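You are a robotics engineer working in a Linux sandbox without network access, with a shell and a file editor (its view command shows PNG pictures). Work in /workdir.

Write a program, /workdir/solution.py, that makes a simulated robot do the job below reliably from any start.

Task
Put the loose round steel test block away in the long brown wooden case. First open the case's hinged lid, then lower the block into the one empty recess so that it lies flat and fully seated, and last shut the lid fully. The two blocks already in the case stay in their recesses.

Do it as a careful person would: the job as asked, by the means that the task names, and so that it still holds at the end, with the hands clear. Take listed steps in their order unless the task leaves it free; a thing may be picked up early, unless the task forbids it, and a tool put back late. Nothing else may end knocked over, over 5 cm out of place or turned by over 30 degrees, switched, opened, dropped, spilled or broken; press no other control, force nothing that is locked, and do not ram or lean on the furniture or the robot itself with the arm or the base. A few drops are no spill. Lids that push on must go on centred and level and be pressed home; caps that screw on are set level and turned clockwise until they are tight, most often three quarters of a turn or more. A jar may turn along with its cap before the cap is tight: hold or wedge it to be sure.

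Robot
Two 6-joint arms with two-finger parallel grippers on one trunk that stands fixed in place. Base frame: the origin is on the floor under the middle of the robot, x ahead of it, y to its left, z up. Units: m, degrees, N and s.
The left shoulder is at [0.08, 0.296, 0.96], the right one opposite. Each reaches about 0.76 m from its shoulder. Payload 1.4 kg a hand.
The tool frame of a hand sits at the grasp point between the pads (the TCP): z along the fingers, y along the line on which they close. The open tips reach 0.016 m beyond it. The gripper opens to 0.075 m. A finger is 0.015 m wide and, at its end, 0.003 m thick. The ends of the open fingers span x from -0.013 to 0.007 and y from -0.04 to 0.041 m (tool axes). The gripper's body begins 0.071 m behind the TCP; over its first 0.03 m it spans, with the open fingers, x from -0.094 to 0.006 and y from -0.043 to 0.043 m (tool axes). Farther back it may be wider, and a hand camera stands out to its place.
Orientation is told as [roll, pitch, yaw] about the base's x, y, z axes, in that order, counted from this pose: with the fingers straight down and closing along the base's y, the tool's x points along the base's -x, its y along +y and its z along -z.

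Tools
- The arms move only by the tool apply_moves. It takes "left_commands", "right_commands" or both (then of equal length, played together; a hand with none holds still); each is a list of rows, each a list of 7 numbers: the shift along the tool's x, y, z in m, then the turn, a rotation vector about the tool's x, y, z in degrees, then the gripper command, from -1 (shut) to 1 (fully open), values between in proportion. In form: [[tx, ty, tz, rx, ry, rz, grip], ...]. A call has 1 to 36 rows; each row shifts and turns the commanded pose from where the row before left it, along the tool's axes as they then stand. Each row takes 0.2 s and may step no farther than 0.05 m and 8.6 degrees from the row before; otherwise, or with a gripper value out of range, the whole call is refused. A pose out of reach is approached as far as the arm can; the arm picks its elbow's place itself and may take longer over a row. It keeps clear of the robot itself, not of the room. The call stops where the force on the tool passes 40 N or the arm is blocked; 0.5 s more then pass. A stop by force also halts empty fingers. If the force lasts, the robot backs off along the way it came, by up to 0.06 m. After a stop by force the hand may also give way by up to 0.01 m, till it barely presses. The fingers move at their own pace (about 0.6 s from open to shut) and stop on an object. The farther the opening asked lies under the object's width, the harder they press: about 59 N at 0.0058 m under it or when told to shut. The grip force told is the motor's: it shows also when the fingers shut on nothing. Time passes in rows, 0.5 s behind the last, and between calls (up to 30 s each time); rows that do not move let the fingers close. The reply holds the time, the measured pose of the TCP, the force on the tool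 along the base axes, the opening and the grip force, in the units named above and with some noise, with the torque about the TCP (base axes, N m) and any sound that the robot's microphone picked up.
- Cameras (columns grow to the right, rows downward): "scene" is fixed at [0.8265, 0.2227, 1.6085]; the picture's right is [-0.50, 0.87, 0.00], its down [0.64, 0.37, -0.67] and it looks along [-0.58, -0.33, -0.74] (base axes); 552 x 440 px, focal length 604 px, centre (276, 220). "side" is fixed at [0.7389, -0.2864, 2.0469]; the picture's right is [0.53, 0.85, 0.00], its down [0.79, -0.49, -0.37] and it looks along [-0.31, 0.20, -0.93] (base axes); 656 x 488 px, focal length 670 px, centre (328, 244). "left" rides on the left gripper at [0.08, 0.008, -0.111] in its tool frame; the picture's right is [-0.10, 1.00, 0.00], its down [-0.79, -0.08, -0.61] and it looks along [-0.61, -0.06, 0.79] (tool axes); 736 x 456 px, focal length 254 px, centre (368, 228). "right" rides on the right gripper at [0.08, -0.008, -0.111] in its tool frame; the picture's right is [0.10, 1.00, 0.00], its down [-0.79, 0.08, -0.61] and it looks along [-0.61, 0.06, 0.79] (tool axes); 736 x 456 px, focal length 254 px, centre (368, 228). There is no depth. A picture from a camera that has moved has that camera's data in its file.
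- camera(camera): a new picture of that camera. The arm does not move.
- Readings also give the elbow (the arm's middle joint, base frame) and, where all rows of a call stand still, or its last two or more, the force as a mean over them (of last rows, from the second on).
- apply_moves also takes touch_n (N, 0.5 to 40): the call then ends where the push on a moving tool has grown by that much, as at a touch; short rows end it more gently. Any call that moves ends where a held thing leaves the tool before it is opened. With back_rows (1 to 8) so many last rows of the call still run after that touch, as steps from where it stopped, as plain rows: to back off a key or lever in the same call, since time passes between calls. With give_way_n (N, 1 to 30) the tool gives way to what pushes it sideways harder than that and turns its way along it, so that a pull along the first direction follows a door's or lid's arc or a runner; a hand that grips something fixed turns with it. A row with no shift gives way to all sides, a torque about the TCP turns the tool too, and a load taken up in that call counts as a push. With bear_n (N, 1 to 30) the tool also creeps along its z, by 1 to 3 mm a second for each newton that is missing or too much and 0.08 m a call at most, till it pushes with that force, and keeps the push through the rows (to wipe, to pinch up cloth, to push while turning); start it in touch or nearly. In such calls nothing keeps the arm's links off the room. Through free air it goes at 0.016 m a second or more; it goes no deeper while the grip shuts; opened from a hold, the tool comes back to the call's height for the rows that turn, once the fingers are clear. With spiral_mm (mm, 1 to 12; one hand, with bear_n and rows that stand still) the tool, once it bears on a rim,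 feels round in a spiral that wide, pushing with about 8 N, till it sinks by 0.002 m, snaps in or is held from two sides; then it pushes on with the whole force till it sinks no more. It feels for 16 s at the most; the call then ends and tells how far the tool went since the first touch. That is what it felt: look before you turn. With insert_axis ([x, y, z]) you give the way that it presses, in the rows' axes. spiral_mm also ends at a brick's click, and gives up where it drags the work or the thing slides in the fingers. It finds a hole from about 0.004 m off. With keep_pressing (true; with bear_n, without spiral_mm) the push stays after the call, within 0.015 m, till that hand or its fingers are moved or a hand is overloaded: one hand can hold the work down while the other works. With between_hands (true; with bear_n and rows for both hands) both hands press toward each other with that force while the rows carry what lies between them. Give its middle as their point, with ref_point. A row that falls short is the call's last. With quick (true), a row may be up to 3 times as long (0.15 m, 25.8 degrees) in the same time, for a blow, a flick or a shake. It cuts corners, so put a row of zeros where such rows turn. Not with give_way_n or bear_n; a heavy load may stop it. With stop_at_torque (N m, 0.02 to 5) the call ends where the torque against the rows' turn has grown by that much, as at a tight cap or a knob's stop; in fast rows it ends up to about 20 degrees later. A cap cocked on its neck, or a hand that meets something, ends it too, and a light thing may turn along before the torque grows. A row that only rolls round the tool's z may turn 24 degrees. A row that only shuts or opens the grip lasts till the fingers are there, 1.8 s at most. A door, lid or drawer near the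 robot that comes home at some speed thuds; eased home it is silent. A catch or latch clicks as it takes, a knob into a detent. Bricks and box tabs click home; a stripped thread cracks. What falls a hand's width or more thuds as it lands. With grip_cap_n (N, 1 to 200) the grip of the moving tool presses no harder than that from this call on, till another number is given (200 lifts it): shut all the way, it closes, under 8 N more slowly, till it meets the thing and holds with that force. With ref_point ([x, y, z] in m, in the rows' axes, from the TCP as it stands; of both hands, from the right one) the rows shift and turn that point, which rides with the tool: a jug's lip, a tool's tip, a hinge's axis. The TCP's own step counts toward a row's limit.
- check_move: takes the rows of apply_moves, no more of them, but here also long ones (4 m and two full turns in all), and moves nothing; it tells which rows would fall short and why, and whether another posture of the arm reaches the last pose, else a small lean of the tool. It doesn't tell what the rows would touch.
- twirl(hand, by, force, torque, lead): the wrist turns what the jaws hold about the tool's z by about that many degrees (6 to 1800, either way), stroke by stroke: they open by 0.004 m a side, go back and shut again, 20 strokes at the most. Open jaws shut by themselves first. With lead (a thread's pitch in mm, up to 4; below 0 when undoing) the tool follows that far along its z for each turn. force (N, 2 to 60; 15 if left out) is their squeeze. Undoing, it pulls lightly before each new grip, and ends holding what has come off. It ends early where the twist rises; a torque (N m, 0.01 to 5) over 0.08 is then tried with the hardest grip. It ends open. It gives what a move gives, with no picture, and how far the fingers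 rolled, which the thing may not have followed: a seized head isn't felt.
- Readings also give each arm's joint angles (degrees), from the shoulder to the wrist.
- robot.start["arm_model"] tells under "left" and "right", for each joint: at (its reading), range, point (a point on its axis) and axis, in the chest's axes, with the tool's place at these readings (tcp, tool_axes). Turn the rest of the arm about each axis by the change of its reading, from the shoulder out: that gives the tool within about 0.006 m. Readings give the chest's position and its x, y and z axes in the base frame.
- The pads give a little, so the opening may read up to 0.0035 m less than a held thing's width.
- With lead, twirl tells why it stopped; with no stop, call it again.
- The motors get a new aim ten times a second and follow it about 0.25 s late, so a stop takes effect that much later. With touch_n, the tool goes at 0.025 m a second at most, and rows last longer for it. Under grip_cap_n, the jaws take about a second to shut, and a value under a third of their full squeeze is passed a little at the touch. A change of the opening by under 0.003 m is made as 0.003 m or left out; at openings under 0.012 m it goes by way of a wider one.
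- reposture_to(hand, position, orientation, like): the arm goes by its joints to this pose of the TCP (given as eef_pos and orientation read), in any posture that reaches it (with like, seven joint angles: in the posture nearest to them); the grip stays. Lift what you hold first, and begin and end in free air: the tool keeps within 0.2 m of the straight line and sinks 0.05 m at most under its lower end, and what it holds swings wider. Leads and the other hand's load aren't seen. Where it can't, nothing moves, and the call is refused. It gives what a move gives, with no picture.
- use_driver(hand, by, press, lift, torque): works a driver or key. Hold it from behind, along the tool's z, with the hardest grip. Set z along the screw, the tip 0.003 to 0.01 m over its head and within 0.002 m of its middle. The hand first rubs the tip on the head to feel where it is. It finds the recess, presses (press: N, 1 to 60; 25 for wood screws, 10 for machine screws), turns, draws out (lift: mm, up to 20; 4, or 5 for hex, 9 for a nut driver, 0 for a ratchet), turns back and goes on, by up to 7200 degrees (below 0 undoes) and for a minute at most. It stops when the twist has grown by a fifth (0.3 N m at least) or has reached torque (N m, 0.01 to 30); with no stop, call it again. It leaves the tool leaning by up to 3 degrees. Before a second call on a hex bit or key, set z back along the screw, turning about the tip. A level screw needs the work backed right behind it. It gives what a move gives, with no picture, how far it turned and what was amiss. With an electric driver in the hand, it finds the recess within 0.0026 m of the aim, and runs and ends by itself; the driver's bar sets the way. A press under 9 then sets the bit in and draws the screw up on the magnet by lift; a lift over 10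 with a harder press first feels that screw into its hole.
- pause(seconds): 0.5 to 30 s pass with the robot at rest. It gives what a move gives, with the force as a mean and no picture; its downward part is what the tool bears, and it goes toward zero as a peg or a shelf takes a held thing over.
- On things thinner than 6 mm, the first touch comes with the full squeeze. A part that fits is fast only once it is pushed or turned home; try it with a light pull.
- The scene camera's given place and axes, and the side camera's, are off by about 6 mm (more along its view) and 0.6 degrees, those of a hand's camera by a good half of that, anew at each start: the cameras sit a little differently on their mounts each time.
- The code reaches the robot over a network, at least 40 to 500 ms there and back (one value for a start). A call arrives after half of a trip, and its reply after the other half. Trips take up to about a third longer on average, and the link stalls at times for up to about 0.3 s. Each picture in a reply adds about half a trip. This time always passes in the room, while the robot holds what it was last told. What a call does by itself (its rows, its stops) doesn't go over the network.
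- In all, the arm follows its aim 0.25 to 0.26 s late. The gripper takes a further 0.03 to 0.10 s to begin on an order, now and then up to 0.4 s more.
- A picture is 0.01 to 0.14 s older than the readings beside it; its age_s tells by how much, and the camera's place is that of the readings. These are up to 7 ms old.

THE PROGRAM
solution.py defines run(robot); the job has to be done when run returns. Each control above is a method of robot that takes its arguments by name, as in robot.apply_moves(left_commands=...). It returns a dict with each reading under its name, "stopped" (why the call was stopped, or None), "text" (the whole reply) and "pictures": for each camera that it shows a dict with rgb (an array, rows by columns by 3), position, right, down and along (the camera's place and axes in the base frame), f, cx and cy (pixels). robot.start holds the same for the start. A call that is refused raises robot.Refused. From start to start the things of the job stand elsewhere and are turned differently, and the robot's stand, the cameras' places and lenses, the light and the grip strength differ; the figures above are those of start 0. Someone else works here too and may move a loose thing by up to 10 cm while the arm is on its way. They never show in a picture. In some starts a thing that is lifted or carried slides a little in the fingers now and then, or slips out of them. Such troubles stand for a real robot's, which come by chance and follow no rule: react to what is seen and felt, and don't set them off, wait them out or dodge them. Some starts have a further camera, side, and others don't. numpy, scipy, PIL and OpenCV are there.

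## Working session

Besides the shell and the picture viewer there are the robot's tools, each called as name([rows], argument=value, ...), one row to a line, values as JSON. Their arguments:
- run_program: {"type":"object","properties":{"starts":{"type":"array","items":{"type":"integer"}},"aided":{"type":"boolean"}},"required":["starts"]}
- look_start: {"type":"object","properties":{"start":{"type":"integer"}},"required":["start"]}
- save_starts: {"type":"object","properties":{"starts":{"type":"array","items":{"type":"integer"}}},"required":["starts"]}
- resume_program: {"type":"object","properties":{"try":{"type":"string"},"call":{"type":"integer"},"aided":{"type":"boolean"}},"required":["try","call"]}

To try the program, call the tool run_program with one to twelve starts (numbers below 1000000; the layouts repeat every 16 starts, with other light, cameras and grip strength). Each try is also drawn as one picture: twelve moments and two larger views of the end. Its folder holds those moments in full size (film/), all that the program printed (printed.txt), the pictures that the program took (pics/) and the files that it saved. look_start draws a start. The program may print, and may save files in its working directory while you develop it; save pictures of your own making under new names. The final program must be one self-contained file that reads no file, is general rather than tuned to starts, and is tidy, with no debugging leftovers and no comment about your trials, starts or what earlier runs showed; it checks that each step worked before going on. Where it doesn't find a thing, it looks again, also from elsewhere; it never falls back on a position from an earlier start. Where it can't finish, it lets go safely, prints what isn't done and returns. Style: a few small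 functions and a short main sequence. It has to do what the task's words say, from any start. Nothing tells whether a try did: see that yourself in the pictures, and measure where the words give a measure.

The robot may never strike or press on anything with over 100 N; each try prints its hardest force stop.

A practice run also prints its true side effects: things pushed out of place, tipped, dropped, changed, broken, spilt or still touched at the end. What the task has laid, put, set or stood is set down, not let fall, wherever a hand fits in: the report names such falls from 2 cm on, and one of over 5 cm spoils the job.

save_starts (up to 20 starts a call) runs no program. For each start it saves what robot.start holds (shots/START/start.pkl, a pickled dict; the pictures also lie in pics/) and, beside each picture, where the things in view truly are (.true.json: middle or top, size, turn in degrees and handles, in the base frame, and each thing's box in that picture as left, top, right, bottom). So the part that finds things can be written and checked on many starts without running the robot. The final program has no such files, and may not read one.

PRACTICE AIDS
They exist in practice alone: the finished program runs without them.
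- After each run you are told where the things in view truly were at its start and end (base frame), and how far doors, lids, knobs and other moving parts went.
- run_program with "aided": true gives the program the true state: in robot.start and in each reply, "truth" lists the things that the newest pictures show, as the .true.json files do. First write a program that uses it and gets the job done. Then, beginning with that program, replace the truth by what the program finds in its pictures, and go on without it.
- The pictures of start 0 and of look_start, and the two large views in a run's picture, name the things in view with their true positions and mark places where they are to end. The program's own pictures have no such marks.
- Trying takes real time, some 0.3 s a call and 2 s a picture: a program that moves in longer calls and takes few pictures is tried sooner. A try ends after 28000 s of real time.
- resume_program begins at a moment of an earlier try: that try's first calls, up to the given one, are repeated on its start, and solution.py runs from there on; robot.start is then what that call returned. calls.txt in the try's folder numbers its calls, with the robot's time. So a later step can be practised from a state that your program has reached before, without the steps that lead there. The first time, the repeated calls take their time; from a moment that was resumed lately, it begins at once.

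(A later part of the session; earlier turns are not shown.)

```bash
cd /workdir/src; ls -la; cat build.sh; cat p0_head.py p1_chain.py
```

```text
total 172
drwxr-xr-x 2 agent agent 4096 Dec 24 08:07 .
drwxr-xr-x 9 agent agent 4096 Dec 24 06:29 ..
-rw-r--r-- 1 agent agent  257 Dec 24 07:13 build.sh
-rw-r--r-- 1 agent agent 1150 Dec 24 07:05 common.py
-rw-r--r-- 1 agent agent 2824 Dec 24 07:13 dbg.py
-rw-r--r-- 1 agent agent  974 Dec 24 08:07 o1.txt
-rw-r--r-- 1 agent agent 1033 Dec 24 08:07 o2.txt
-rw-r--r-- 1 agent agent 3993 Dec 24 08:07 p0_head.py
-rw-r--r-- 1 agent agent 4576 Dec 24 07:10 p1_chain.py
-rw-r--r-- 1 agent agent 6022 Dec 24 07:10 p2_find.py
-rw-r--r-- 1 agent agent 4887 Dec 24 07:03 p3_fit.py
-rw-r--r-- 1 agent agent 4752 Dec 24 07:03 p4_arm.py
-rw-r--r-- 1 agent agent 4429 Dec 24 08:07 p5_plan.py
-rw-r--r-- 1 agent agent 6167 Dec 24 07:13 p6_job.py
-rw-r--r-- 1 agent agent 1268 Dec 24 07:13 rep.py
-rw-r--r-- 1 agent agent  874 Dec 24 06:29 t_balls.py
-rw-r--r-- 1 agent agent 1461 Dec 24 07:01 t_block.py
-rw-r--r-- 1 agent agent  339 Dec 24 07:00 t_block2.py
-rw-r--r-- 1 agent agent  734 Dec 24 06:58 t_find.py
-rw-r--r-- 1 agent agent 1154 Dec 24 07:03 t_fing.py
-rw-r--r-- 1 agent agent 1130 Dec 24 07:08 t_fit.py
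-rw-r--r-- 1 agent agent 1161 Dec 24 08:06 t_lev.py
-rw-r--r-- 1 agent agent  917 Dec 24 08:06 t_lev2.py
-rw-r--r-- 1 agent agent  158 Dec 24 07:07 t_m.py
-rw-r--r-- 1 agent agent  920 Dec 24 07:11 t_p10.py
-rw-r--r-- 1 agent agent 1402 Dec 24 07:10 t_plan.py
-rw-r--r-- 1 agent agent  808 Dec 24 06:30 t_plan2.py
-rw-r--r-- 1 agent agent  791 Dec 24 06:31 t_plan3.py
-rw-r--r-- 1 agent agent 1081 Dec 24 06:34 t_plan4.py
-rw-r--r-- 1 agent agent 1056 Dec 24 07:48 t_play.py
-rw-r--r-- 1 agent agent  623 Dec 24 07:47 t_rng.py
-rw-r--r-- 1 agent agent  523 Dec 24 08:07 t_sw.py
-rw-r--r-- 1 agent agent 1077 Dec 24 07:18 t_tab.py
-rw-r--r-- 1 agent agent  391 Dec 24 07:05 t_tester.py
-rw-r--r-- 1 agent agent  603 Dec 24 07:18 t_track.py
-rw-r--r-- 1 agent agent  324 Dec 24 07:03 x_collect.py
-rw-r--r-- 1 agent agent 1774 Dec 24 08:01 x_swing.py
cd /workdir/src; cat p[0-9]_*.py dbg.py > ../solution.py; [ "$1" = noside ] && sed -i 's/^NOSIDE = False/NOSIDE = True/' ../solution.py; python3 -m pyflakes ../solution.py 2>/dev/null; python3 -c "import sys; sys.path.insert(0,'/workdir'); import solution"
"""Open the wooden case, seat the loose test block in it and shut the lid.

Poses are 4x4 matrices; lengths are in metres and angles in degrees. The case's frame
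lies on the bench under its middle, with x along the case and y toward the hinge.
"""
from collections import namedtuple

import cv2
import numpy as np
from numpy.linalg import inv, norm
from scipy.spatial import ConvexHull
from scipy.spatial.transform import Rotation

BENCH = 0.8
UP = np.array([0.0, 0.0, 1.0])

# The case and the block.
BASE = np.array([[-0.125, -0.048, 0.0], [0.125, 0.048, 0.016]])
LID = np.array([[-0.125, -0.048, 0.016], [0.125, 0.048, 0.0325]])
LABEL = np.array([[-0.06, -0.015, 0.0324], [0.06, 0.015, 0.0325]])
HINGE = np.array([0.0, 0.049, 0.016])
TAB = np.array([0.0, -0.055, 0.022])
TAB_WIDTH, OPEN = 0.03, 105.0
RECESSES = np.array([[0.0, 0.0, 0.007], [-0.075, 0.0, 0.007], [0.075, 0.0, 0.007]])
RADIUS, THICK = 0.032, 0.012

# Boxes round the hardness tester (from its lever's pivot) and round the robot's trunk.
LEVER = np.linspace([0.0, -0.03, 0.9], [-0.065, -0.03, 1.012], 6)
TESTER = [([-0.178, 0, 0.8], [0.36, 0.23, 0.95]), ([0.07, 0, 0.8], [0.36, 0.23, 1.5]),
          ([-0.13, -0.01, 1.24], [0.36, 0.23, 1.5]), ([-0.16, 0.017, 0.9], [0.04, 0.213, 1.012]),
          ([-0.163, 0.103, 1.0], [-0.139, 0.127, 1.085]), ([-0.1, 0.077, 1.0], [-0.024, 0.153, 1.3]),
          ([-0.2, -0.66, 0.0], [1.0, 1.0, BENCH]), *zip(LEVER - 0.014, LEVER + 0.014)]
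TRUNK = [([-0.1, -0.45, 0.0], [0.145, 0.45, 0.89]), ([-0.08, -0.04, 0.8], [0.0, 0.04, 2.0])]
PARKED = ([-0.25, -0.09, -0.14], [0.14, 0.09, 0.4])

# The hand.
SPAN = 0.075
PAD, TIP = np.array([-0.001, 0.0, 0.009]), np.array([0.0, 0.0, 0.015])
FINGERTIP = np.array([[-0.013, 0, 0.005], [-0.008, 0, 0.016], [0.007, 0, 0.016], [0.007, 0, 0.002]])
DOWN = np.diag([-1.0, 1.0, -1.0])
FINGER = [(0.0143, -0.004, 0.003), (-0.0035, -0.022, 0.006), (-0.046, -0.07, 0.027), (-0.06, -0.094, 0.027)]
PALM = np.array([[-0.094, -0.045, -0.11], [0.01, 0.045, -0.05]])
PLAY = np.array([0.16, 0.78, 0.42, 0.38, 0.27, 0.25])  # half the dead band that friction gives each joint

HOVER, NEAR, ROOMY = 0.06, 0.018, 0.3
ROUGH, FINE = (0.01, 3.5), (0.003, 1.0)  # how far a pose may be off before and after a first close look


class Trouble(Exception):
    """A step cannot be done as things stand."""


# ---------------------------------------------------------------- geometry

def unit(v):
    return v / norm(v, axis=-1, keepdims=True)


def dot(a, b):
    return np.sum(a * b, axis=-1)


def vector(*parts):
    return np.stack(np.broadcast_arrays(*parts), -1).astype(float)


def grid(*axes):
    return vector(*np.ix_(*axes)).reshape(-1, len(axes))


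def spin(rotvec):
    flat = Rotation.from_rotvec(np.reshape(rotvec, (-1, 3)), degrees=True).as_matrix()
    return flat.reshape(np.shape(rotvec) + (3,))


def rotvec(T):
    return Rotation.from_matrix(T[:3, :3]).as_rotvec(degrees=True)


def turn(x=0.0, y=0.0, z=0.0):
    return spin(vector(0, 0, z)) @ spin(vector(0, y, 0)) @ spin(vector(x, 0, 0))


def frame(R=np.eye(3), at=np.zeros(3), anchor=np.zeros(3)):
    """The pose with axes R whose own point `anchor` lies at `at`."""
    origin = at - np.einsum('...ij,...j', R, anchor)
    T = np.tile(np.eye(4), origin.shape[:-1] + (1, 1)) if origin.ndim > 1 else np.eye(4)
    T[..., :3, :3], T[..., :3, 3] = R, origin
    return T


def apply(T, points):
    points = np.asarray(points, float)
    moved = np.atleast_2d(points) @ np.swapaxes(T[..., :3, :3], -1, -2) + T[..., None, :3, 3]
    return moved[..., 0, :] if points.ndim == 1 else moved


def on_bench(x, y, yaw=0.0, height=BENCH):
    return frame(turn(z=yaw), vector(x, y, height))


def lid_frame(angle):
    return frame(turn(x=-np.asarray(angle)), HINGE, HINGE)


def box_distance(T, box, points):
    low, high = np.asarray(box)
    beyond = np.abs(apply(inv(T), points) - (low + high) / 2) - (high - low) / 2
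    return norm(np.maximum(beyond, 0), axis=-1) + np.minimum(beyond.max(-1), 0)


# ---------------------------------------------------------------- the arms

class Chain:
    """Closed-form kinematics and the outer shape of one arm."""

    def __init__(self, start, side):
        model, used = start['arm_model'][side], [0, 1, 3, 4, 5, 6]
        chest = frame(np.array(start['chest axes']).T, np.array(start['chest position']))
        self.at = np.array(model['at'])[used]
        self.low, self.high = np.array(model['range'])[used].T
        self.point = P = apply(chest, np.array(model['point'])[used])
        self.axis = A = unit(np.array(model['axis'])[used] @ chest[:3, :3].T)
        self.rest = chest @ frame(spin(rotvec(np.array(model['tool_axes']).T)), np.array(model['tcp']))
        wrist, ahead = P[5] + A[5] * dot(P[4] - P[5], A[5]), np.cross(A[1], UP)
        self.wrist = apply(inv(self.rest), wrist)
        self.shoulder = dot(P[1] - P[0], ahead)
        self.upper, self.fore = norm(P[2] - P[1]), norm(P[3] - P[2])
        self.neck = np.array([A[4], np.cross(A[4], A[1])]) @ (P[3] - wrist) * np.sign(A[4] @ ahead)
        self.sign = np.sign([A[0][2], 1, 1, 1, A[4] @ ahead, -A[5] @ self.rest[:3, 2]])
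        self.zero = self.posture(self.rest)[0]

    def posture(self, T):
        """Raw joint angles for tool poses T, and points along the arm."""
        wrist, x, z = apply(T, self.wrist), T[..., :3, 0], T[..., :3, 2]
        ahead = unit((wrist - self.point[0]) * [1, 1, 0])
        across = np.cross(UP, ahead)
        roll = unit(np.cross(z, across))
        knuckle = wrist + self.neck[0] * roll + self.neck[1] * np.cross(roll, across)
        shoulder = np.r_[self.point[0, :2], self.point[1, 2]] + self.shoulder * ahead

        def dip(v):
            return np.arctan2(-v[..., 2], dot(v, ahead))

        span = norm(knuckle - shoulder, axis=-1)
        bend = (span ** 2 + self.upper ** 2 - self.fore ** 2) / (2 * span * self.upper)
        lift = dip(knuckle - shoulder) - np.arccos(np.clip(bend, -1, 1))
        elbow = shoulder + self.upper * (np.cos(lift)[..., None] * ahead - np.sin(lift)[..., None] * UP)
        fore = dip(knuckle - elbow)
        raw = vector(np.arctan2(ahead[..., 1], ahead[..., 0]), lift, fore - lift, dip(roll) - fore,
                     np.arcsin(np.clip(dot(z, across), -1, 1)),
                     np.arctan2(dot(np.cross(roll, x), z), -dot(roll, x)))
        points = [*np.linspace(elbow, knuckle, 6), knuckle + 0.05 * roll, wrist + 0.04 * roll, wrist + 0.07 * roll]
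        return np.degrees(raw), np.stack(points, -2)

    def joints(self, T):
        q = self.at + self.sign * (self.posture(T)[0] - self.zero)
        middle = (self.low + self.high) / 2
        return middle + (q - middle + 180) % 360 - 180

    def pose(self, q):
        T = np.eye(4)
        for axis, point, angle in zip(self.axis, self.point, (q - self.at).T):
            T = T @ frame(spin(np.multiply.outer(angle, axis)), point, point)
        return T @ self.rest

    def balls(self, T, opening):
        """Centres and radii of balls that fill the hand and forearm."""
        finger = [(0.003, -0.004, 0.001), (-0.02, -0.004, 0.001), (0, -0.014, 0.006), (-0.028, -0.014, 0.006),
                  (-0.004, -0.029, 0.01), (-0.04, -0.029, 0.01)] + [(x, -0.049, 0.015) for x in (-0.009, -0.044, -0.079)]
        hand = [(x, side * (opening / 2 + r), z, r) for x, z, r in finger for side in (-1, 1)]
        hand += [(x, y, -0.072, 0.017) for x, y in grid([-0.009, -0.044, -0.079], [-0.03, 0, 0.03])]
        hand += [(-0.044, 0, z, 0.031) for z in (-0.11, -0.14, -0.17)]
        hand = np.array(hand + [(0.085, 0, -0.116, 0.02), (0.05, 0, -0.112, 0.012), (0.015, 0, -0.11, 0.012)])
        arm = self.posture(T)[1]
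        return np.concatenate([apply(T, hand[:, :3]), arm], -2), np.r_[hand[:, 3], np.full(arm.shape[-2], 0.038)]

    def ease(self, T, boxes, opening=SPAN, passing=False):
        """How freely poses T can be taken: 0 at a contact or a joint's limit, 1 with room to spare."""
        centres, radii = self.balls(T, opening)
        pad = apply(T, PAD)[..., None, :]
        if passing:
            centres, radii = np.concatenate([centres, pad], -2), np.r_[radii, 0.038]
        wanted = np.clip(0.15 * norm(centres - pad, axis=-1), 0.025 * passing, 0.025)
        q = self.joints(T)
        bend = np.abs(self.posture(T)[0][..., 2])
        ease = np.minimum(np.minimum(q - self.low, self.high - q).min(-1) / 8, (bend - 12) / 25)
        for place, box in boxes:
            ease = np.minimum(ease, ((box_distance(place, box, centres) - radii) / wanted).min(-1))
        return ease
```

```bash
cd /workdir/src; cat p2_find.py p3_fit.py
```

```text
# ---------------------------------------------------------------- finding things

View = namedtuple('View', 'rgb pose focal centre')


def view_of(picture):
    axes = np.array([picture['right'], picture['down'], picture['along']]).T
    return View(np.float32(picture['rgb']), frame(axes, np.array(picture['position'])), picture['f'],
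                np.array([picture['cx'], picture['cy']]) - 0.5)


def project(view, points):
    local = apply(inv(view.pose), points)
    return view.focal * local[..., :2] / np.maximum(local[..., 2:], 1e-3) + view.centre


def sample(image, pixels):
    """The image's values at the pixels; NaN outside it."""
    flat = np.float32(np.clip(pixels, -9, 9999)).reshape(-1, pixels.shape[-2], 2)
    values = cv2.remap(np.float32(image), flat, None, cv2.INTER_LINEAR, borderValue=(np.nan,) * 4)
    return values.reshape(pixels.shape[:-1] + image.shape[2:])


def colours(view, blur=0.8):
    return cv2.GaussianBlur(view.rgb, (0, 0), blur) + 4


def ring(radius, height, count):
    return apply(frame(turn(z=np.arange(count) * 360 / count)), [radius, 0, height])


def rate(views, images, probes, judge, places):
    """What `judge` makes of each image's values at the probes, for each x, y and yaw."""
    points = apply(on_bench(*np.transpose(places)), probes)
    return np.array([judge(sample(image, project(view, points))) for view, image in zip(views, images)])


def search(views, images, probes, judge, places, steps):
    """The x, y and yaw that rate best, and their rating in the picture that shows them best."""
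    around = np.unique(grid(*[np.arange(-2, 3)] * 3) * steps, axis=0)
    for shrink in (2.5, 6, 15, 15):
        scores = np.hstack([rate(views, images, probes, judge, some)
                            for some in np.array_split(places, len(places) // 4000 + 1)])
        order = np.argsort(scores.sum(0))[-8:]
        best, places = places[order[-1]], (places[order, None] + around / shrink).reshape(-1, 3)
    return best, scores[:, order[-1]].max()


def contrast(values):
    """Mean difference between the first and second half of the probes, taken in pairs."""
    first, second = np.split(values, 2, -1)
    return np.nan_to_num(first - second).mean(-1)


def find_tester(fixed, moving):
    """The tester's frame, from the edges of the bench and the tester's black parts."""
    front, right = grid([-0.19], np.linspace(-0.62, -0.02, 21), [0]), grid(np.linspace(-0.16, 0.2, 10), [-0.65], [0])
    pairs = [np.stack([edge + inward, edge - inward], 1) for edge, inward in ((front, [0.014, 0, 0]), (right, [0, 0.014, 0]))]
    for black, gap in [(LEVER[-1], 0.024)] * 2 + [([-0.062, 0.115, 1.08], 0.035), ([-0.151, 0.115, 1.05], 0.02)]:
        pairs.append(black + np.stack([ring(gap, -BENCH, 6), ring(0.005, -BENCH, 6)], 1))
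    probes = np.concatenate(pairs).transpose(1, 0, 2).reshape(-1, 3)
    on_edge = np.tile(np.arange(len(probes) // 2) < len(front) + len(right), 2)

    def judge(values):
        return contrast(np.clip(np.where(on_edge, values - 0.5, values - 0.25) / 0.3, 0, 1))

    places = grid(np.arange(0.4, 1.0, 0.02), np.arange(0.0, 0.6, 0.02), np.arange(-60, 61, 3))
    for views in (fixed + moving, fixed):
        reds = [colours(view, 1.5)[..., 0] for view in views]
        place, score = search(views, [red / np.percentile(red, 85) for red in reds], probes, judge, places, [0.01, 0.01, 1])
        places = place + grid(*[np.arange(-3, 4)] * 3) * [0.008, 0.008, 1]
    return on_bench(*place, height=0), score


def find_case(views):
    """The case's frame and its lid's angle, from the wood, the label and the brass."""
    woods, brasses = [], []
    for r, g, b in (colours(view).transpose(2, 0, 1) for view in views):
        woods.append(cv2.GaussianBlur(np.float32((r - g > 0.06 * r) & (g - b > 0.15 * g)), (0, 0), 2))
        brasses.append(np.clip((g - b - np.abs(r - g)) / g, 0, 0.3))
    along, across = np.linspace(-0.115, 0.115, 7), [-0.038, 0, 0.038]
    inner = np.r_[grid(along, [-0.04, 0.04], [0]), grid([-0.117, 0.117], across, [0])]
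    outer = np.r_[grid(along, [-0.06, 0.06], [0]), grid([-0.137, 0.137], across, [0])]
    label = grid(np.linspace(-0.05, 0.05, 4), [-0.008, 0.008], [LID[1, 2]])
    places = grid(np.arange(0.25, 0.85, 0.025), np.arange(-0.45, 0.45, 0.025), np.arange(0, 360, 15))
    found = []
    for angle, blank in ((0.0, label), (OPEN, outer[:8] * 1.2)):
        lid = lid_frame(angle)
        probes = np.r_[inner + 0.012 * UP, apply(lid, inner + 0.026 * UP), apply(lid, inner[:8] + 0.026 * UP),
                       outer + 0.004 * UP, apply(lid, outer + 0.03 * UP), blank]
        found.append((*search(views, woods, probes, contrast, places, [0.025, 0.025, 15]), angle))
    place, score, angle = max(found, key=lambda item: item[1])
    if angle == 0:
        brass = np.r_[grid(np.linspace(-0.012, 0.012, 5), [-0.05, -0.054, -0.058], [0.022]),
                      grid([-0.081, -0.069, 0.069, 0.081], [0.05], [0.016])]
        sides = place + grid([-0.003, 0, 0.003], [-0.003, 0, 0.003], [0, 180])
        place[2] = sides[rate(views, brasses, brass, lambda v: np.nan_to_num(v).mean(-1), sides).sum(0).argmax(), 2]
    return on_bench(*place), angle, score


def steeliness(values):
    """High where three inner rings of probes stand out, grey, from a plain outer ring."""
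    rings = values.reshape(len(values), 4, -1, 3)
    red, green, _ = np.moveaxis(rings - np.median(rings[:, 3:], 2, keepdims=True), -1, 0)
    inside = np.clip((red - green + 0.15 * np.abs(green))[:, :3] / 0.06, 0, 1).min(1)
    outside = np.clip((np.abs(red - green) + 0.15 * np.abs(green))[:, 3] / 0.15, 0, 1)
    return np.nan_to_num(inside * (1 - outside)).mean(-1)


def find_block(views, places):
    images = [np.log(colours(view, 1.2)) for view in views]
    probes = np.r_[ring(0.027, 0.01, 20), ring(0.02, 0.01, 20), ring(0.012, 0.01, 20), ring(0.043, 0.005, 20)]
    place, score = search(views, images, probes, steeliness, places, [0.006, 0.006, 0])
    return on_bench(*place), score



# ---------------------------------------------------------------- fitting outlines

def rounded(box, bevel):
    directions = unit(np.delete(grid(*[[-1, 0, 1]] * 3), 13, 0))
    return (grid(*(box + [[bevel], [-bevel]]).T)[:, None] + bevel * directions).reshape(-1, 3)


def finger_parts(opening, sections, margin=0.0):
    """Both fingers between the given cross-sections (z, front edge's x, thickness)."""
    return [np.concatenate([grid([front - margin, 0.006 + margin], [-margin, thick + margin], [z + margin])
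                            for z, front, thick in sections]) * [1, side, 1] + [0, side * opening / 2, 0]
            for side in (-1, 1)]


def outline(eye, parts, screens=()):
    """Place, direction and outward normal of points on the outline of convex parts."""
    cones, edges = [], []
    for corners in [*parts, *screens]:
        hull = ConvexHull(np.r_[[eye], corners])
        sides = (hull.simplices == 0).any(1)
        cones.append(hull.equations[sides])
        ends = hull.points[np.sort(hull.simplices[sides])[:, 1:]] if len(cones) <= len(parts) else []
        for (a, b), plane in zip(ends, cones[-1]):
            count = round(norm(unit(a - eye) - unit(b - eye)) / 0.012)
            edges += [(a + (b - a) * (i + 0.5) / count, unit(b - a), plane[:3]) for i in range(count)]
    edges = np.reshape(edges, (-1, 3, 3))
    for planes in cones:
        edges = edges[(edges[:, 0] @ planes[:, :3].T + planes[:, 3]).max(1) > -1e-6]
    return edges


def case_outline(eye, screens, angle):
    lid = lid_frame(angle)
    edges = outline(eye, [rounded(BASE, 0.0025), apply(lid, rounded(LID, 0.0025))], screens)
    if apply(inv(lid), eye)[2] > LID[1, 2] + 0.03:
        edges = np.r_[edges, outline(eye, [apply(lid, grid(*LABEL.T))], screens) * [[1], [1], [-1]]]
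    return edges


def block_outline(eye, screens):
    top = ring(RADIUS - 0.0005, THICK - 0.0005, 32)
    return np.r_[outline(eye, [top], screens), outline(eye, [np.r_[top, ring(RADIUS, 0.0005, 32)]], screens)]


def woodiness(view):
    red, green, _ = colours(view).transpose(2, 0, 1)
    return (red - green) / 8


def edge_strength(inside, outside, image):
    step = np.nan_to_num(inside - outside)
    return step if image.ndim == 2 else norm(step, axis=-1)


def fit(view, image, shape, guess, slack, screens=()):
    """Moves a shape from the guessed pose till its outline lies on the image's edges.

    `slack` says how far the guess may be off, in shift and in turn about the camera's line of sight.
    Returns the pose and the share of the outline in view that was found."""
    pivot = apply(view.pose, [0, 0, 0.14])

    def nudged(change):
        return frame(spin(change[3:]), pivot + change[:3], pivot) @ guess

    def edges_at(T):
        edges = shape(apply(inv(T), view.pose[:3, 3]), [apply(inv(T), part) for part in screens])
        pixels, along, out = (project(view, apply(T, edges[:, 0] + 1e-3 * d)) for d in (0, edges[:, 1], edges[:, 2]))
        normals = unit(along - pixels + 1e-9)[:, ::-1] * [1, -1]
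        normals *= np.sign(dot(normals, out - pixels))[:, None]
        seen = ((pixels > 3) & (pixels < np.array(image.shape[1::-1]) - 4)).all(1)
        return edges[seen, 0], pixels[seen], normals[seen]

    points, pixels, normals = edges_at(guess)
    if len(points) < 20:
        return guess, 0.0
    sideways = np.linspace(-2.5, 2.5, 27) * slack[0]
    shifts = grid(sideways, sideways, sideways[1::4]) @ view.pose[:3, :3].T
    pixels = project(view, apply(guess, points) + shifts[:, None])
    support = edge_strength(*(sample(image, pixels + d * normals) for d in (-3, 3)), image)
    change = np.r_[shifts[np.clip(support, -2, 2.5).sum(1).argmax()], 0, 0, 0]
    slack = np.repeat(slack, 3)
    for width in (12, 9, 7, 5, 4, 3, 3):
        points, pixels, normals = edges_at(nudged(change))
        if len(points) < 20:
            return guess, 0.0
        steps = np.arange(-width, width + 0.1, 0.5)
        strength = edge_strength(*(sample(image, pixels[:, None] + (steps[:, None] + d) * normals[:, None]) for d in (-1, 1)), image)
        best = (strength * np.exp(-0.5 * (steps / width) ** 2)).argmax(1)[:, None]
        peak = np.take_along_axis(strength, best, 1)
        crest = np.maximum(strength - 0.6 * peak, 1e-9) * (np.abs(steps - steps[best]) <= 2)
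        found = dot(pixels, normals) + crest @ steps / crest.sum(1)
        for _ in range(3):
            now, *nearby = (dot(project(view, apply(nudged(change + d), points)), normals) for d in (0, *np.diag(slack) / 100))
            J = (nearby - now) * 100
            weight = (peak[:, 0] > 1) / (1 + (5 * (found - now) / width) ** 2) ** 2 / (0.6 * width) ** 2
            change = change + slack * np.linalg.solve(J * weight @ J.T + np.eye(6), J * weight @ (found - now) - change / slack)
    return nudged(change), np.mean((peak[:, 0] > 1) & (np.abs(found - now) < 1.3))
```

```bash
cd /workdir/src; cat p4_arm.py p5_plan.py p6_job.py dbg.py
```

```text
class Arm(Chain):
    """One arm and its camera. Poses are true ones: what the camera shows corrects the motors' readings."""

    def __init__(self, robot, side):
        super().__init__(robot.start, side)
        self.robot, self.side, self.grip = robot, side, 1.0
        self.note(robot.start)
        self.aim, self.way = self.read, np.zeros(6)
        self.shift, self.twist = np.zeros(3), np.eye(3)
        view = view_of(robot.start['pictures'][side])
        self.lens, self.lens_errors = inv(self.read) @ view.pose, []
        self.calibrate(view)
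        self.home = frame(DOWN, np.r_[self.point[0, :2] + [0.14, 0], 0.99])

    def note(self, reply):
        self.read = frame(turn(*reply[self.side + '_orientation']) @ DOWN, np.array(reply[self.side + '_eef_pos']))
        self.width = reply[self.side + '_grip_width']

    def tool(self):
        return frame(self.twist @ self.read[:3, :3], self.read[:3, 3] + self.shift)

    def joints_for(self, T):
        return self.joints(frame(self.twist.T @ T[..., :3, :3], T[..., :3, 3] - self.shift))

    def send(self, rows, **options):
        for first in range(0, len(rows), 36):
            reply = self.robot.apply_moves(**{self.side + '_commands': rows[first:first + 36]}, **options)
            self.note(reply)
            if reply['stopped'] or 'out of reach' in reply['text']:
                self.aim, self.way = self.read, np.zeros(6)
                raise Trouble(f"the {self.side} arm stopped: {reply['stopped'] or 'out of reach'}")

    def drive(self, goals, stride):
        """Runs the joints through the goals, taking up a joint's dead band wherever it turns round."""
        q = self.joints(self.read)
        lag, aims = np.clip(self.joints(self.aim) - q, -3, 3), []
        for goal in goals:
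            moves = np.abs(goal - q) > 0.08
            way = np.where(moves, np.sign(goal - q), self.way)
            lag, self.way = lag + PLAY * (way - self.way), way
            aims += [q + lag, np.where(moves, goal, q) + lag]
            q = aims[-1] - lag
        rows = []
        for aim in self.pose(np.clip(aims, self.low + 0.5, self.high - 0.5)):
            step = inv(self.aim) @ aim
            count = int(np.ceil(max(norm(step[:3, 3]) / stride, norm(rotvec(step)) / 7) - 0.01))
            for i in range(count):
                part = rotvec(step) / count
                rows.append([*map(float, np.r_[spin(-i * part) @ step[:3, 3] / count, part]), self.grip])
            self.aim = aim if count else self.aim
        self.send(rows)

    def move(self, goal, within=0.0015):
        """A short straight move, repeated till the readings show the goal."""
        for _ in range(4):
            step = inv(self.tool()) @ goal
            if norm(apply(step, PAD) - PAD) < within and norm(rotvec(step)) < 1.5:
                break
            shares = np.linspace(0, 1, int(norm(step[:3, 3]) / 0.02) + 2)[1:, None]
            self.drive(self.joints_for(self.tool() @ frame(spin(shares * rotvec(step)), shares * step[:3, 3])), 0.012)

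    def sweep(self, goal):
        """A move that is straight in the joints."""
        q = self.joints(self.read)
        self.drive(np.linspace(q, goal, int(np.abs(goal - q).max() / 4) + 2)[1:], 0.035)

    def open(self, opening, force=200):
        self.grip = 2 * opening / SPAN - 1
        self.send([[0, 0, 0, 0, 0, 0, self.grip]], grip_cap_n=force)

    def calibrate(self, view):
        """Measures how the camera sits on its mount from where the fingertips show."""
        view = view._replace(pose=self.lens)
        tips, rest = finger_parts(self.width, FINGER[:2]), finger_parts(self.width, FINGER[1:], 0.0003)
        darkness = -np.log(colours(view)[..., 0]) / 0.15
        T, share = fit(view, darkness, lambda eye, _: outline(eye, tips, rest), np.eye(4), (0.005, 0.3))
        if share > 0.85:
            self.lens_errors.append(apply(T, PAD) - PAD)

    def look(self):
        view = view_of(self.robot.camera(camera=self.side)['pictures'][self.side])
        if self.grip > 0 and len(self.lens_errors) < 5:
            self.calibrate(view)
        error = np.median(self.lens_errors, 0) if self.lens_errors else np.zeros(3)
        return view._replace(pose=self.tool() @ frame(at=-error) @ self.lens)

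    def screens(self):
        parts = [*finger_parts(self.width, FINGER[:2], 0.002), *finger_parts(self.width, FINGER[1:], 0.002), grid(*PALM.T)]
        return [apply(self.tool(), part) for part in parts]

    def correct(self, known, seen):
        """Corrects the readings so that a thing seen at one pose comes to lie at its known pose."""
        tool = known @ inv(seen) @ self.tool()
        self.shift, self.twist = tool[:3, 3] - self.read[:3, 3], tool[:3, :3] @ self.read[:3, :3].T

# ---------------------------------------------------------------- planning

def plan_route(arm, goal, boxes):
    """Poses from here to the goal and their ease: the joints' straight way, bowed by random trials."""
    line = arm.pose(np.linspace(arm.joints(arm.tool()), arm.joints(goal), 25))
    waves = np.sin(np.pi * np.outer(np.linspace(0, 1, 25), [1, 2, 3])) / [1, 2, 3]
    random, bow = np.random.default_rng(0), np.zeros((1, 3, 3))
    for size in np.geomspace(0.1, 0.005, 16):
        bows = np.r_[bow, bow + random.normal(0, size, (24, 3, 3))]
        routes = frame(at=waves @ bows) @ line
        ease = arm.ease(routes, boxes, passing=True)
        best = (np.exp(-4 * ease).mean(1) + 0.3 * norm(bows, axis=(1, 2))).argmin()
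        bow = bows[best, None]
    return routes[best], ease[best]


def pinch(angle, gap, flip, tilt, skew):
    """Poses in the case's frame that hold the lid's tab by its ends, or stand `gap` above; and how well they hold it.

    The tab turns between the very tips of the fingers, whose corners have to clear the lid's front."""
    lid, attack = lid_frame(angle), np.radians(tilt + angle)
    R = spin(skew[..., None] * lid[..., :3, 1]) @ turn(x=tilt) @ turn(z=90 + flip) @ DOWN
    inward = np.einsum('...ij,...i', R, lid[..., :3, 1])
    out = np.minimum(TAB[1], LID[0, 1] - 0.001 - (inward @ (FINGERTIP - TIP).T).max(-1))
    stagger = TAB_WIDTH / 2 * np.sin(np.radians(np.abs(skew)))
    at = apply(lid, vector(0, out, TAB[2] - stagger * np.cos(attack))[..., None, :])[..., 0, :]
    hold = np.minimum(2 - np.abs(stagger * np.sin(attack)) / 0.004, (out + 0.064) / 0.004)
    return frame(R, at + vector(0, -0.6 * np.minimum(gap, NEAR), gap), TIP), np.where(gap > 0, 2, hold)


def plan_swing(arm, case, boxes):
    """The roomiest stations (arguments of `pinch`) from above the shut lid to above the open one, with cost and ease."""
    angles, gaps = np.r_[0, 0, np.linspace(0, OPEN, 12), OPEN, OPEN], np.r_[HOVER, NEAR, np.zeros(12), NEAR, HOVER]
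    styles = grid([0, 180], np.arange(-75, 86, 5), np.arange(-24, 25, 6))
    T, hold = pinch(angles, gaps, *styles.T[..., None])
    ease = np.minimum(hold, arm.ease(case @ T, boxes + [(case, BASE), (case @ lid_frame(angles), LID)], 0.045))
    twist = np.interp(styles[:, 1:2] + angles, [0, 50, 140, 155, 185], [0.2, 0, 0, 0.06, 0.5]) + np.abs(styles[:, 2:]) / 150
    costs = np.exp(np.where(gaps == HOVER, 1, 0) - 3 * ease) + 1000 * (ease < 0.1) + twist * (gaps == 0)
    change = np.abs(styles[:, None] - styles)
    jumps = change ** 2 @ [0, 2e-4, 6e-4] + 1e6 * (change > [0, 15, 6]).any(-1)
    total, routes = costs[:, 0], np.arange(len(styles))[:, None]
    for cost in costs.T[1:]:
        before = (total + jumps).argmin(1)
        total, routes = (total + jumps).min(1) + cost, np.c_[routes[before], np.arange(len(styles))]
    route = routes[total.argmin()]
    return total.min(), np.c_[angles, gaps, styles[route]], ease[route, np.arange(len(route))]


def raised(T, height=HOVER):
    return frame(at=height * UP) @ T


def best_grasps(arm, feet, case, boxes):
    """For each tilt of the hand and each place where the block may stand: the roomiest grasp and its ease."""
    tilts, headings = np.array([0, 10, 20, 30, 35, 40, 45, 50])[:, None, None], np.arange(0, 360, 10)
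    height = 0.0015 + 0.01 * np.sin(np.radians(tilts + 45))
    T = frame(turn(y=-tilts, z=headings) @ DOWN, feet[:, None] + height[..., None] * UP, PAD)
    ease = np.minimum(arm.ease(T, boxes, 0.07), arm.ease(raised(T), boxes))
    closing = T[..., :3, 1] @ case[:3, :3]
    inside = box_distance(case, BASE, feet)[:, None] < 0
    ease = np.minimum(ease, np.where(inside, 0.5 + 1.5 * np.abs(closing[..., 0] * closing[..., 1]), 9))
    best = ease.argmax(2)[..., None]
    return np.take_along_axis(T, best[..., None, None], 2)[:, :, 0], np.minimum(ease.max(2), 1) - tilts[..., 0] / 500


Carry = namedtuple('Carry', 'ease arm pick place')


def plan_carries(bench, foot, goals, angle):
    """For each goal, the roomiest way to carry the block there from `foot`, level, with the lid at that angle."""
    options = []
    for arm in bench.arms:
        poses, ease = best_grasps(arm, np.r_[[foot], goals], bench.case, bench.boxes(arm, angle))
        options += [[Carry(min(e[0], e[i]), arm, T[0], T[i]) for i in range(1, len(T))] for T, e in zip(poses, ease)]
    return [max(ways, key=lambda way: way.ease) for ways in zip(*options)]


# ---------------------------------------------------------------- the job

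class Bench:
    """The robot's arms and what is known of the things in front of them."""

    def __init__(self, robot):
        self.robot, self.arms = robot, [Arm(robot, side) for side in ('right', 'left')]
        self.tester = self.case = self.angle = self.block = None
        self.recess, self.seated, self.views = RECESSES[0], False, []

    def boxes(self, arm, angle=None):
        """What the arm has to keep off; with the lid's angle, the case too."""
        boxes = [(self.tester, box) for box in TESTER] + [(np.eye(4), box) for box in TRUNK]
        boxes += [(frame(at=other.home[:3, 3]), PARKED) for other in self.arms if other is not arm]
        return boxes if angle is None else boxes + [(self.case, BASE), (self.case @ lid_frame(angle), LID)]

    def spots(self, step, margin):
        """Places on the free part of the bench, at least `margin` from its edges, the tester and the case."""
        spots = apply(self.tester, grid(np.arange(margin - 0.19, 0.25, step), np.arange(margin - 0.65, -margin, step), [BENCH]))
        return spots[box_distance(self.case, BASE, spots) > margin]


def travel(bench, arm, goal):
    """Takes the hand to the goal by a free way, with the other arm parked."""
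    for other in bench.arms:
        if other is not arm:
            park(bench, other)
    route, ease = plan_route(arm, goal, bench.boxes(arm, bench.angle))
    if ease.min() < min(ease[0], ease[-1], ROOMY) - 0.15:
        raise Trouble(f'no free way for the {arm.side} arm')
    arm.drive(arm.joints_for(route[1:]), 0.03)


def park(bench, arm):
    if norm((arm.tool() - arm.home)[:3, 3]) > 0.04:
        arm.drive(arm.joints_for(plan_route(arm, arm.home, bench.boxes(arm, bench.angle))[0][1:]), 0.03)


def draw_in(arm):
    """Parks an arm before the bench is known: first toward its shoulder, then round."""
    now, home = arm.joints(arm.read), arm.joints(arm.home)
    arm.sweep(np.r_[now[0], home[1:5], now[5]])
    arm.sweep(home)


def survey(bench):
    """Finds the tester, the case and the loose block."""
    names = [name for name in bench.robot.start['pictures'] if name not in ('left', 'right')]
    bench.views = fixed = [view_of(bench.robot.camera(camera=name)['pictures'][name]) for name in names]
    if bench.tester is None:
        bench.tester, score = find_tester(fixed, [arm.look() for arm in bench.arms])
    bench.case, bench.angle, score = find_case(fixed)
    if not bench.seated:
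        bench.block, score = find_block(fixed, bench.spots(0.006, 0.01) * [1, 1, 0])


def sight_case(bench, arm, angle, slack):
    view = arm.look()
    seen, share = fit(view, woodiness(view), lambda *args: case_outline(*args, angle), bench.case, slack, arm.screens())
    if share < 0.5:
        raise Trouble('the case does not show as expected')
    arm.correct(bench.case, seen)
    return view._replace(pose=bench.case @ inv(seen) @ view.pose)


def block_in(view, arm, guess, slack):
    seen, share = fit(view, np.log(colours(view)) / 0.1, block_outline, guess, slack, arm.screens())
    if share < 0.5:
        raise Trouble('the block does not show as expected')
    return seen


def swing_lid(bench, angle):
    """Pinches the lid's tab by its ends and carries it round, open or shut."""
    plans = [(*plan_swing(arm, bench.case, bench.boxes(arm)), arm) for arm in bench.arms]
    _, stations, ease, arm = min(plans, key=lambda plan: plan[0])
    if ease < 0.1:
        raise Trouble("no arm can work the lid's tab")
    stations = stations if angle else stations[::-1]

    def at(stage):
        return bench.case @ pinch(*(np.interp(stage, np.arange(10), column) for column in stations.T))[0]

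    arm.open(0.05)
    travel(bench, arm, at(0))
    for stage, slack in ((0.7, ROUGH), (1, FINE), (1, FINE)):
        sight_case(bench, arm, bench.angle, slack)
        arm.move(at(stage))
    arm.open(0, force=10)
    if abs(arm.width - TAB_WIDTH) > 0.005:
        raise Trouble("the fingers missed the lid's tab")
    arm.drive(arm.joints_for(at(np.linspace(1, 7.75 if angle else 8, 24)[1:])), 0.012)
    bench.angle = angle
    arm.open(0.045)
    arm.move(at(9), within=0.01)
    view = sight_case(bench, arm, angle, FINE)
    if angle:
        wood = sample(woodiness(view), project(view, apply(bench.case, RECESSES[:, None] + ring(0.02, 0, 12))))
        bench.recess = RECESSES[(wood > 1).sum(1).argmax()]


def pick_up(bench, arm, grasp):
    """Closes in on the block by sight, grips it by its rim and lifts it; returns its pose in the hand."""
    arm.open(SPAN)
    travel(bench, arm, raised(grasp))
    for height, slack in ((0.018, ROUGH), (0, FINE)):
        arm.correct(bench.block, block_in(arm.look(), arm, bench.block, slack))
        arm.move(raised(grasp, height))
    held = inv(grasp) @ bench.block
    arm.open(0)
    if not holds_block(arm):
        raise Trouble('the fingers missed the block')
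    arm.move(raised(grasp), within=0.01)
    return held


def holds_block(arm):
    return arm.grip < 0 and abs(arm.width - 2 * RADIUS) < 0.006


def set_down(arm, pose):
    arm.move(pose, within=0.003)
    arm.drive(arm.joints_for(raised(pose, -0.004)[None]), 0.004)
    arm.open(0.071)
    arm.move(raised(pose), within=0.01)


def seat_block(bench):
    goal = bench.case @ frame(at=bench.recess)
    ease, arm, grasp, place = plan_carries(bench, bench.block[:3, 3], [goal[:3, 3]], OPEN)[0]
    held = pick_up(bench, arm, grasp)
    travel(bench, arm, raised(place))
    for height, slack in ((0.03, ROUGH), (0.015, FINE)):
        view = sight_case(bench, arm, OPEN, slack)
        held = inv(arm.tool()) @ block_in(view, arm, arm.tool() @ held, FINE)
        place = frame(place[:3, :3], goal[:3, 3], held[:3, 3])
        arm.move(raised(place, height))
    set_down(arm, place)
    bench.block = block_in(sight_case(bench, arm, OPEN, FINE), arm, goal, FINE)
    bench.seated = True


def run(robot):
    bench = Bench(robot)
    for arm in bench.arms:
        draw_in(arm)
    survey(bench)
    swing_lid(bench, OPEN)
    seat_block(bench)
    swing_lid(bench, 0)
    for arm in bench.arms:
        park(bench, arm)


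import pickle
LOG = []
NOSIDE = False
class Spy:
    def __init__(self, robot):
        self._r = robot; self.start = robot.start; self.Refused = robot.Refused; self.last = robot.start
        if NOSIDE: self.start['pictures'].pop('side', None)
        LOG.append(('start', robot.start))
    def __getattr__(self, name):
        def call(**k):
            r = getattr(self._r, name)(**k)
            if name == 'camera':
                r['reading'] = self.last; LOG.append(('cam_' + k['camera'], r))
            else:
                self.last = r; r['args'] = k; LOG.append((name, r))
                extra = [l for l in r['text'].split('\n') if not l.startswith(('time', 'left_', 'right_', 'chest')) and 'joints allow' not in l]
                if extra or r['stopped']: note('   !!', r['time'], r['stopped'], extra)
            return r
        return call
def note(*a):
    LOG.append(('note', ' '.join(str(x) for x in a)))
_fit = fit
def fit(view, image, shape, guess, slack, screens=()):
    T, share = _fit(view, image, shape, guess, slack, screens)
    if len(screens):
        eye = apply(inv(T), view.pose[:3, 3]); E = shape(eye, [apply(inv(T), p) for p in screens])
        p = apply(view.pose, [0, -0.01, 0.15])
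        LOG.append(('fit', dict(kind='case' if image.ndim == 2 else 'block', share=share, n=len(E), px=project(view, apply(T, E[:, 0])) if len(E) else np.zeros((0, 2)),
                    d=(apply(T @ inv(guess), p) - p) * 1000 if image.ndim == 2 else (T - guess)[:3, 3] * 1000, r=rotvec(T @ inv(guess)), T=T, guess=guess, view=tuple(view._replace(rgb=None)), screens=screens, slack=slack)))
    return T, share
def _wrap(name, show):
    f = globals()[name]
    def g(*a, **k):
        r = f(*a, **k); note(name, *show(a, r)); return r
    globals()[name] = g
def _xy(T): return np.r_[T[:2, 3] * 1000, rotvec(T)[2]].round(1)
_wrap('find_tester', lambda a, r: (_xy(r[0]), round(float(r[1]), 2)))
_wrap('find_case', lambda a, r: (_xy(r[0]), r[1], round(float(r[2]), 2)))
_wrap('find_block', lambda a, r: (_xy(r[0]), round(float(r[1]), 2)))
_wrap('plan_route', lambda a, r: (a[0].side, np.round([r[1][0], r[1].min(), r[1][-1]], 2)))
_move, _open = Arm.move, Arm.open
def move(self, goal, *a, **k):
    n = len(LOG); _move(self, goal, *a, **k)
    note('  move', len(LOG) - n, 'err', (apply(self.tool(), PAD) - apply(goal, PAD)) * 1000, rotvec(self.tool() @ inv(goal)), 'F', self.robot.last[self.side + '_ft_force'])
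def open_(self, *a, **k):
    _open(self, *a, **k); note('  grip', self.width, self.robot.last[self.side + '_grasp_force'])
Arm.move, Arm.open = move, open_
_run = run
def run(robot):
    np.set_printoptions(suppress=True, precision=1, linewidth=200)
    spy = Spy(robot)
    try: _run(spy)
    finally:
        print('t', spy.last['time']); pickle.dump(LOG, open('log.pkl', 'wb'))
```

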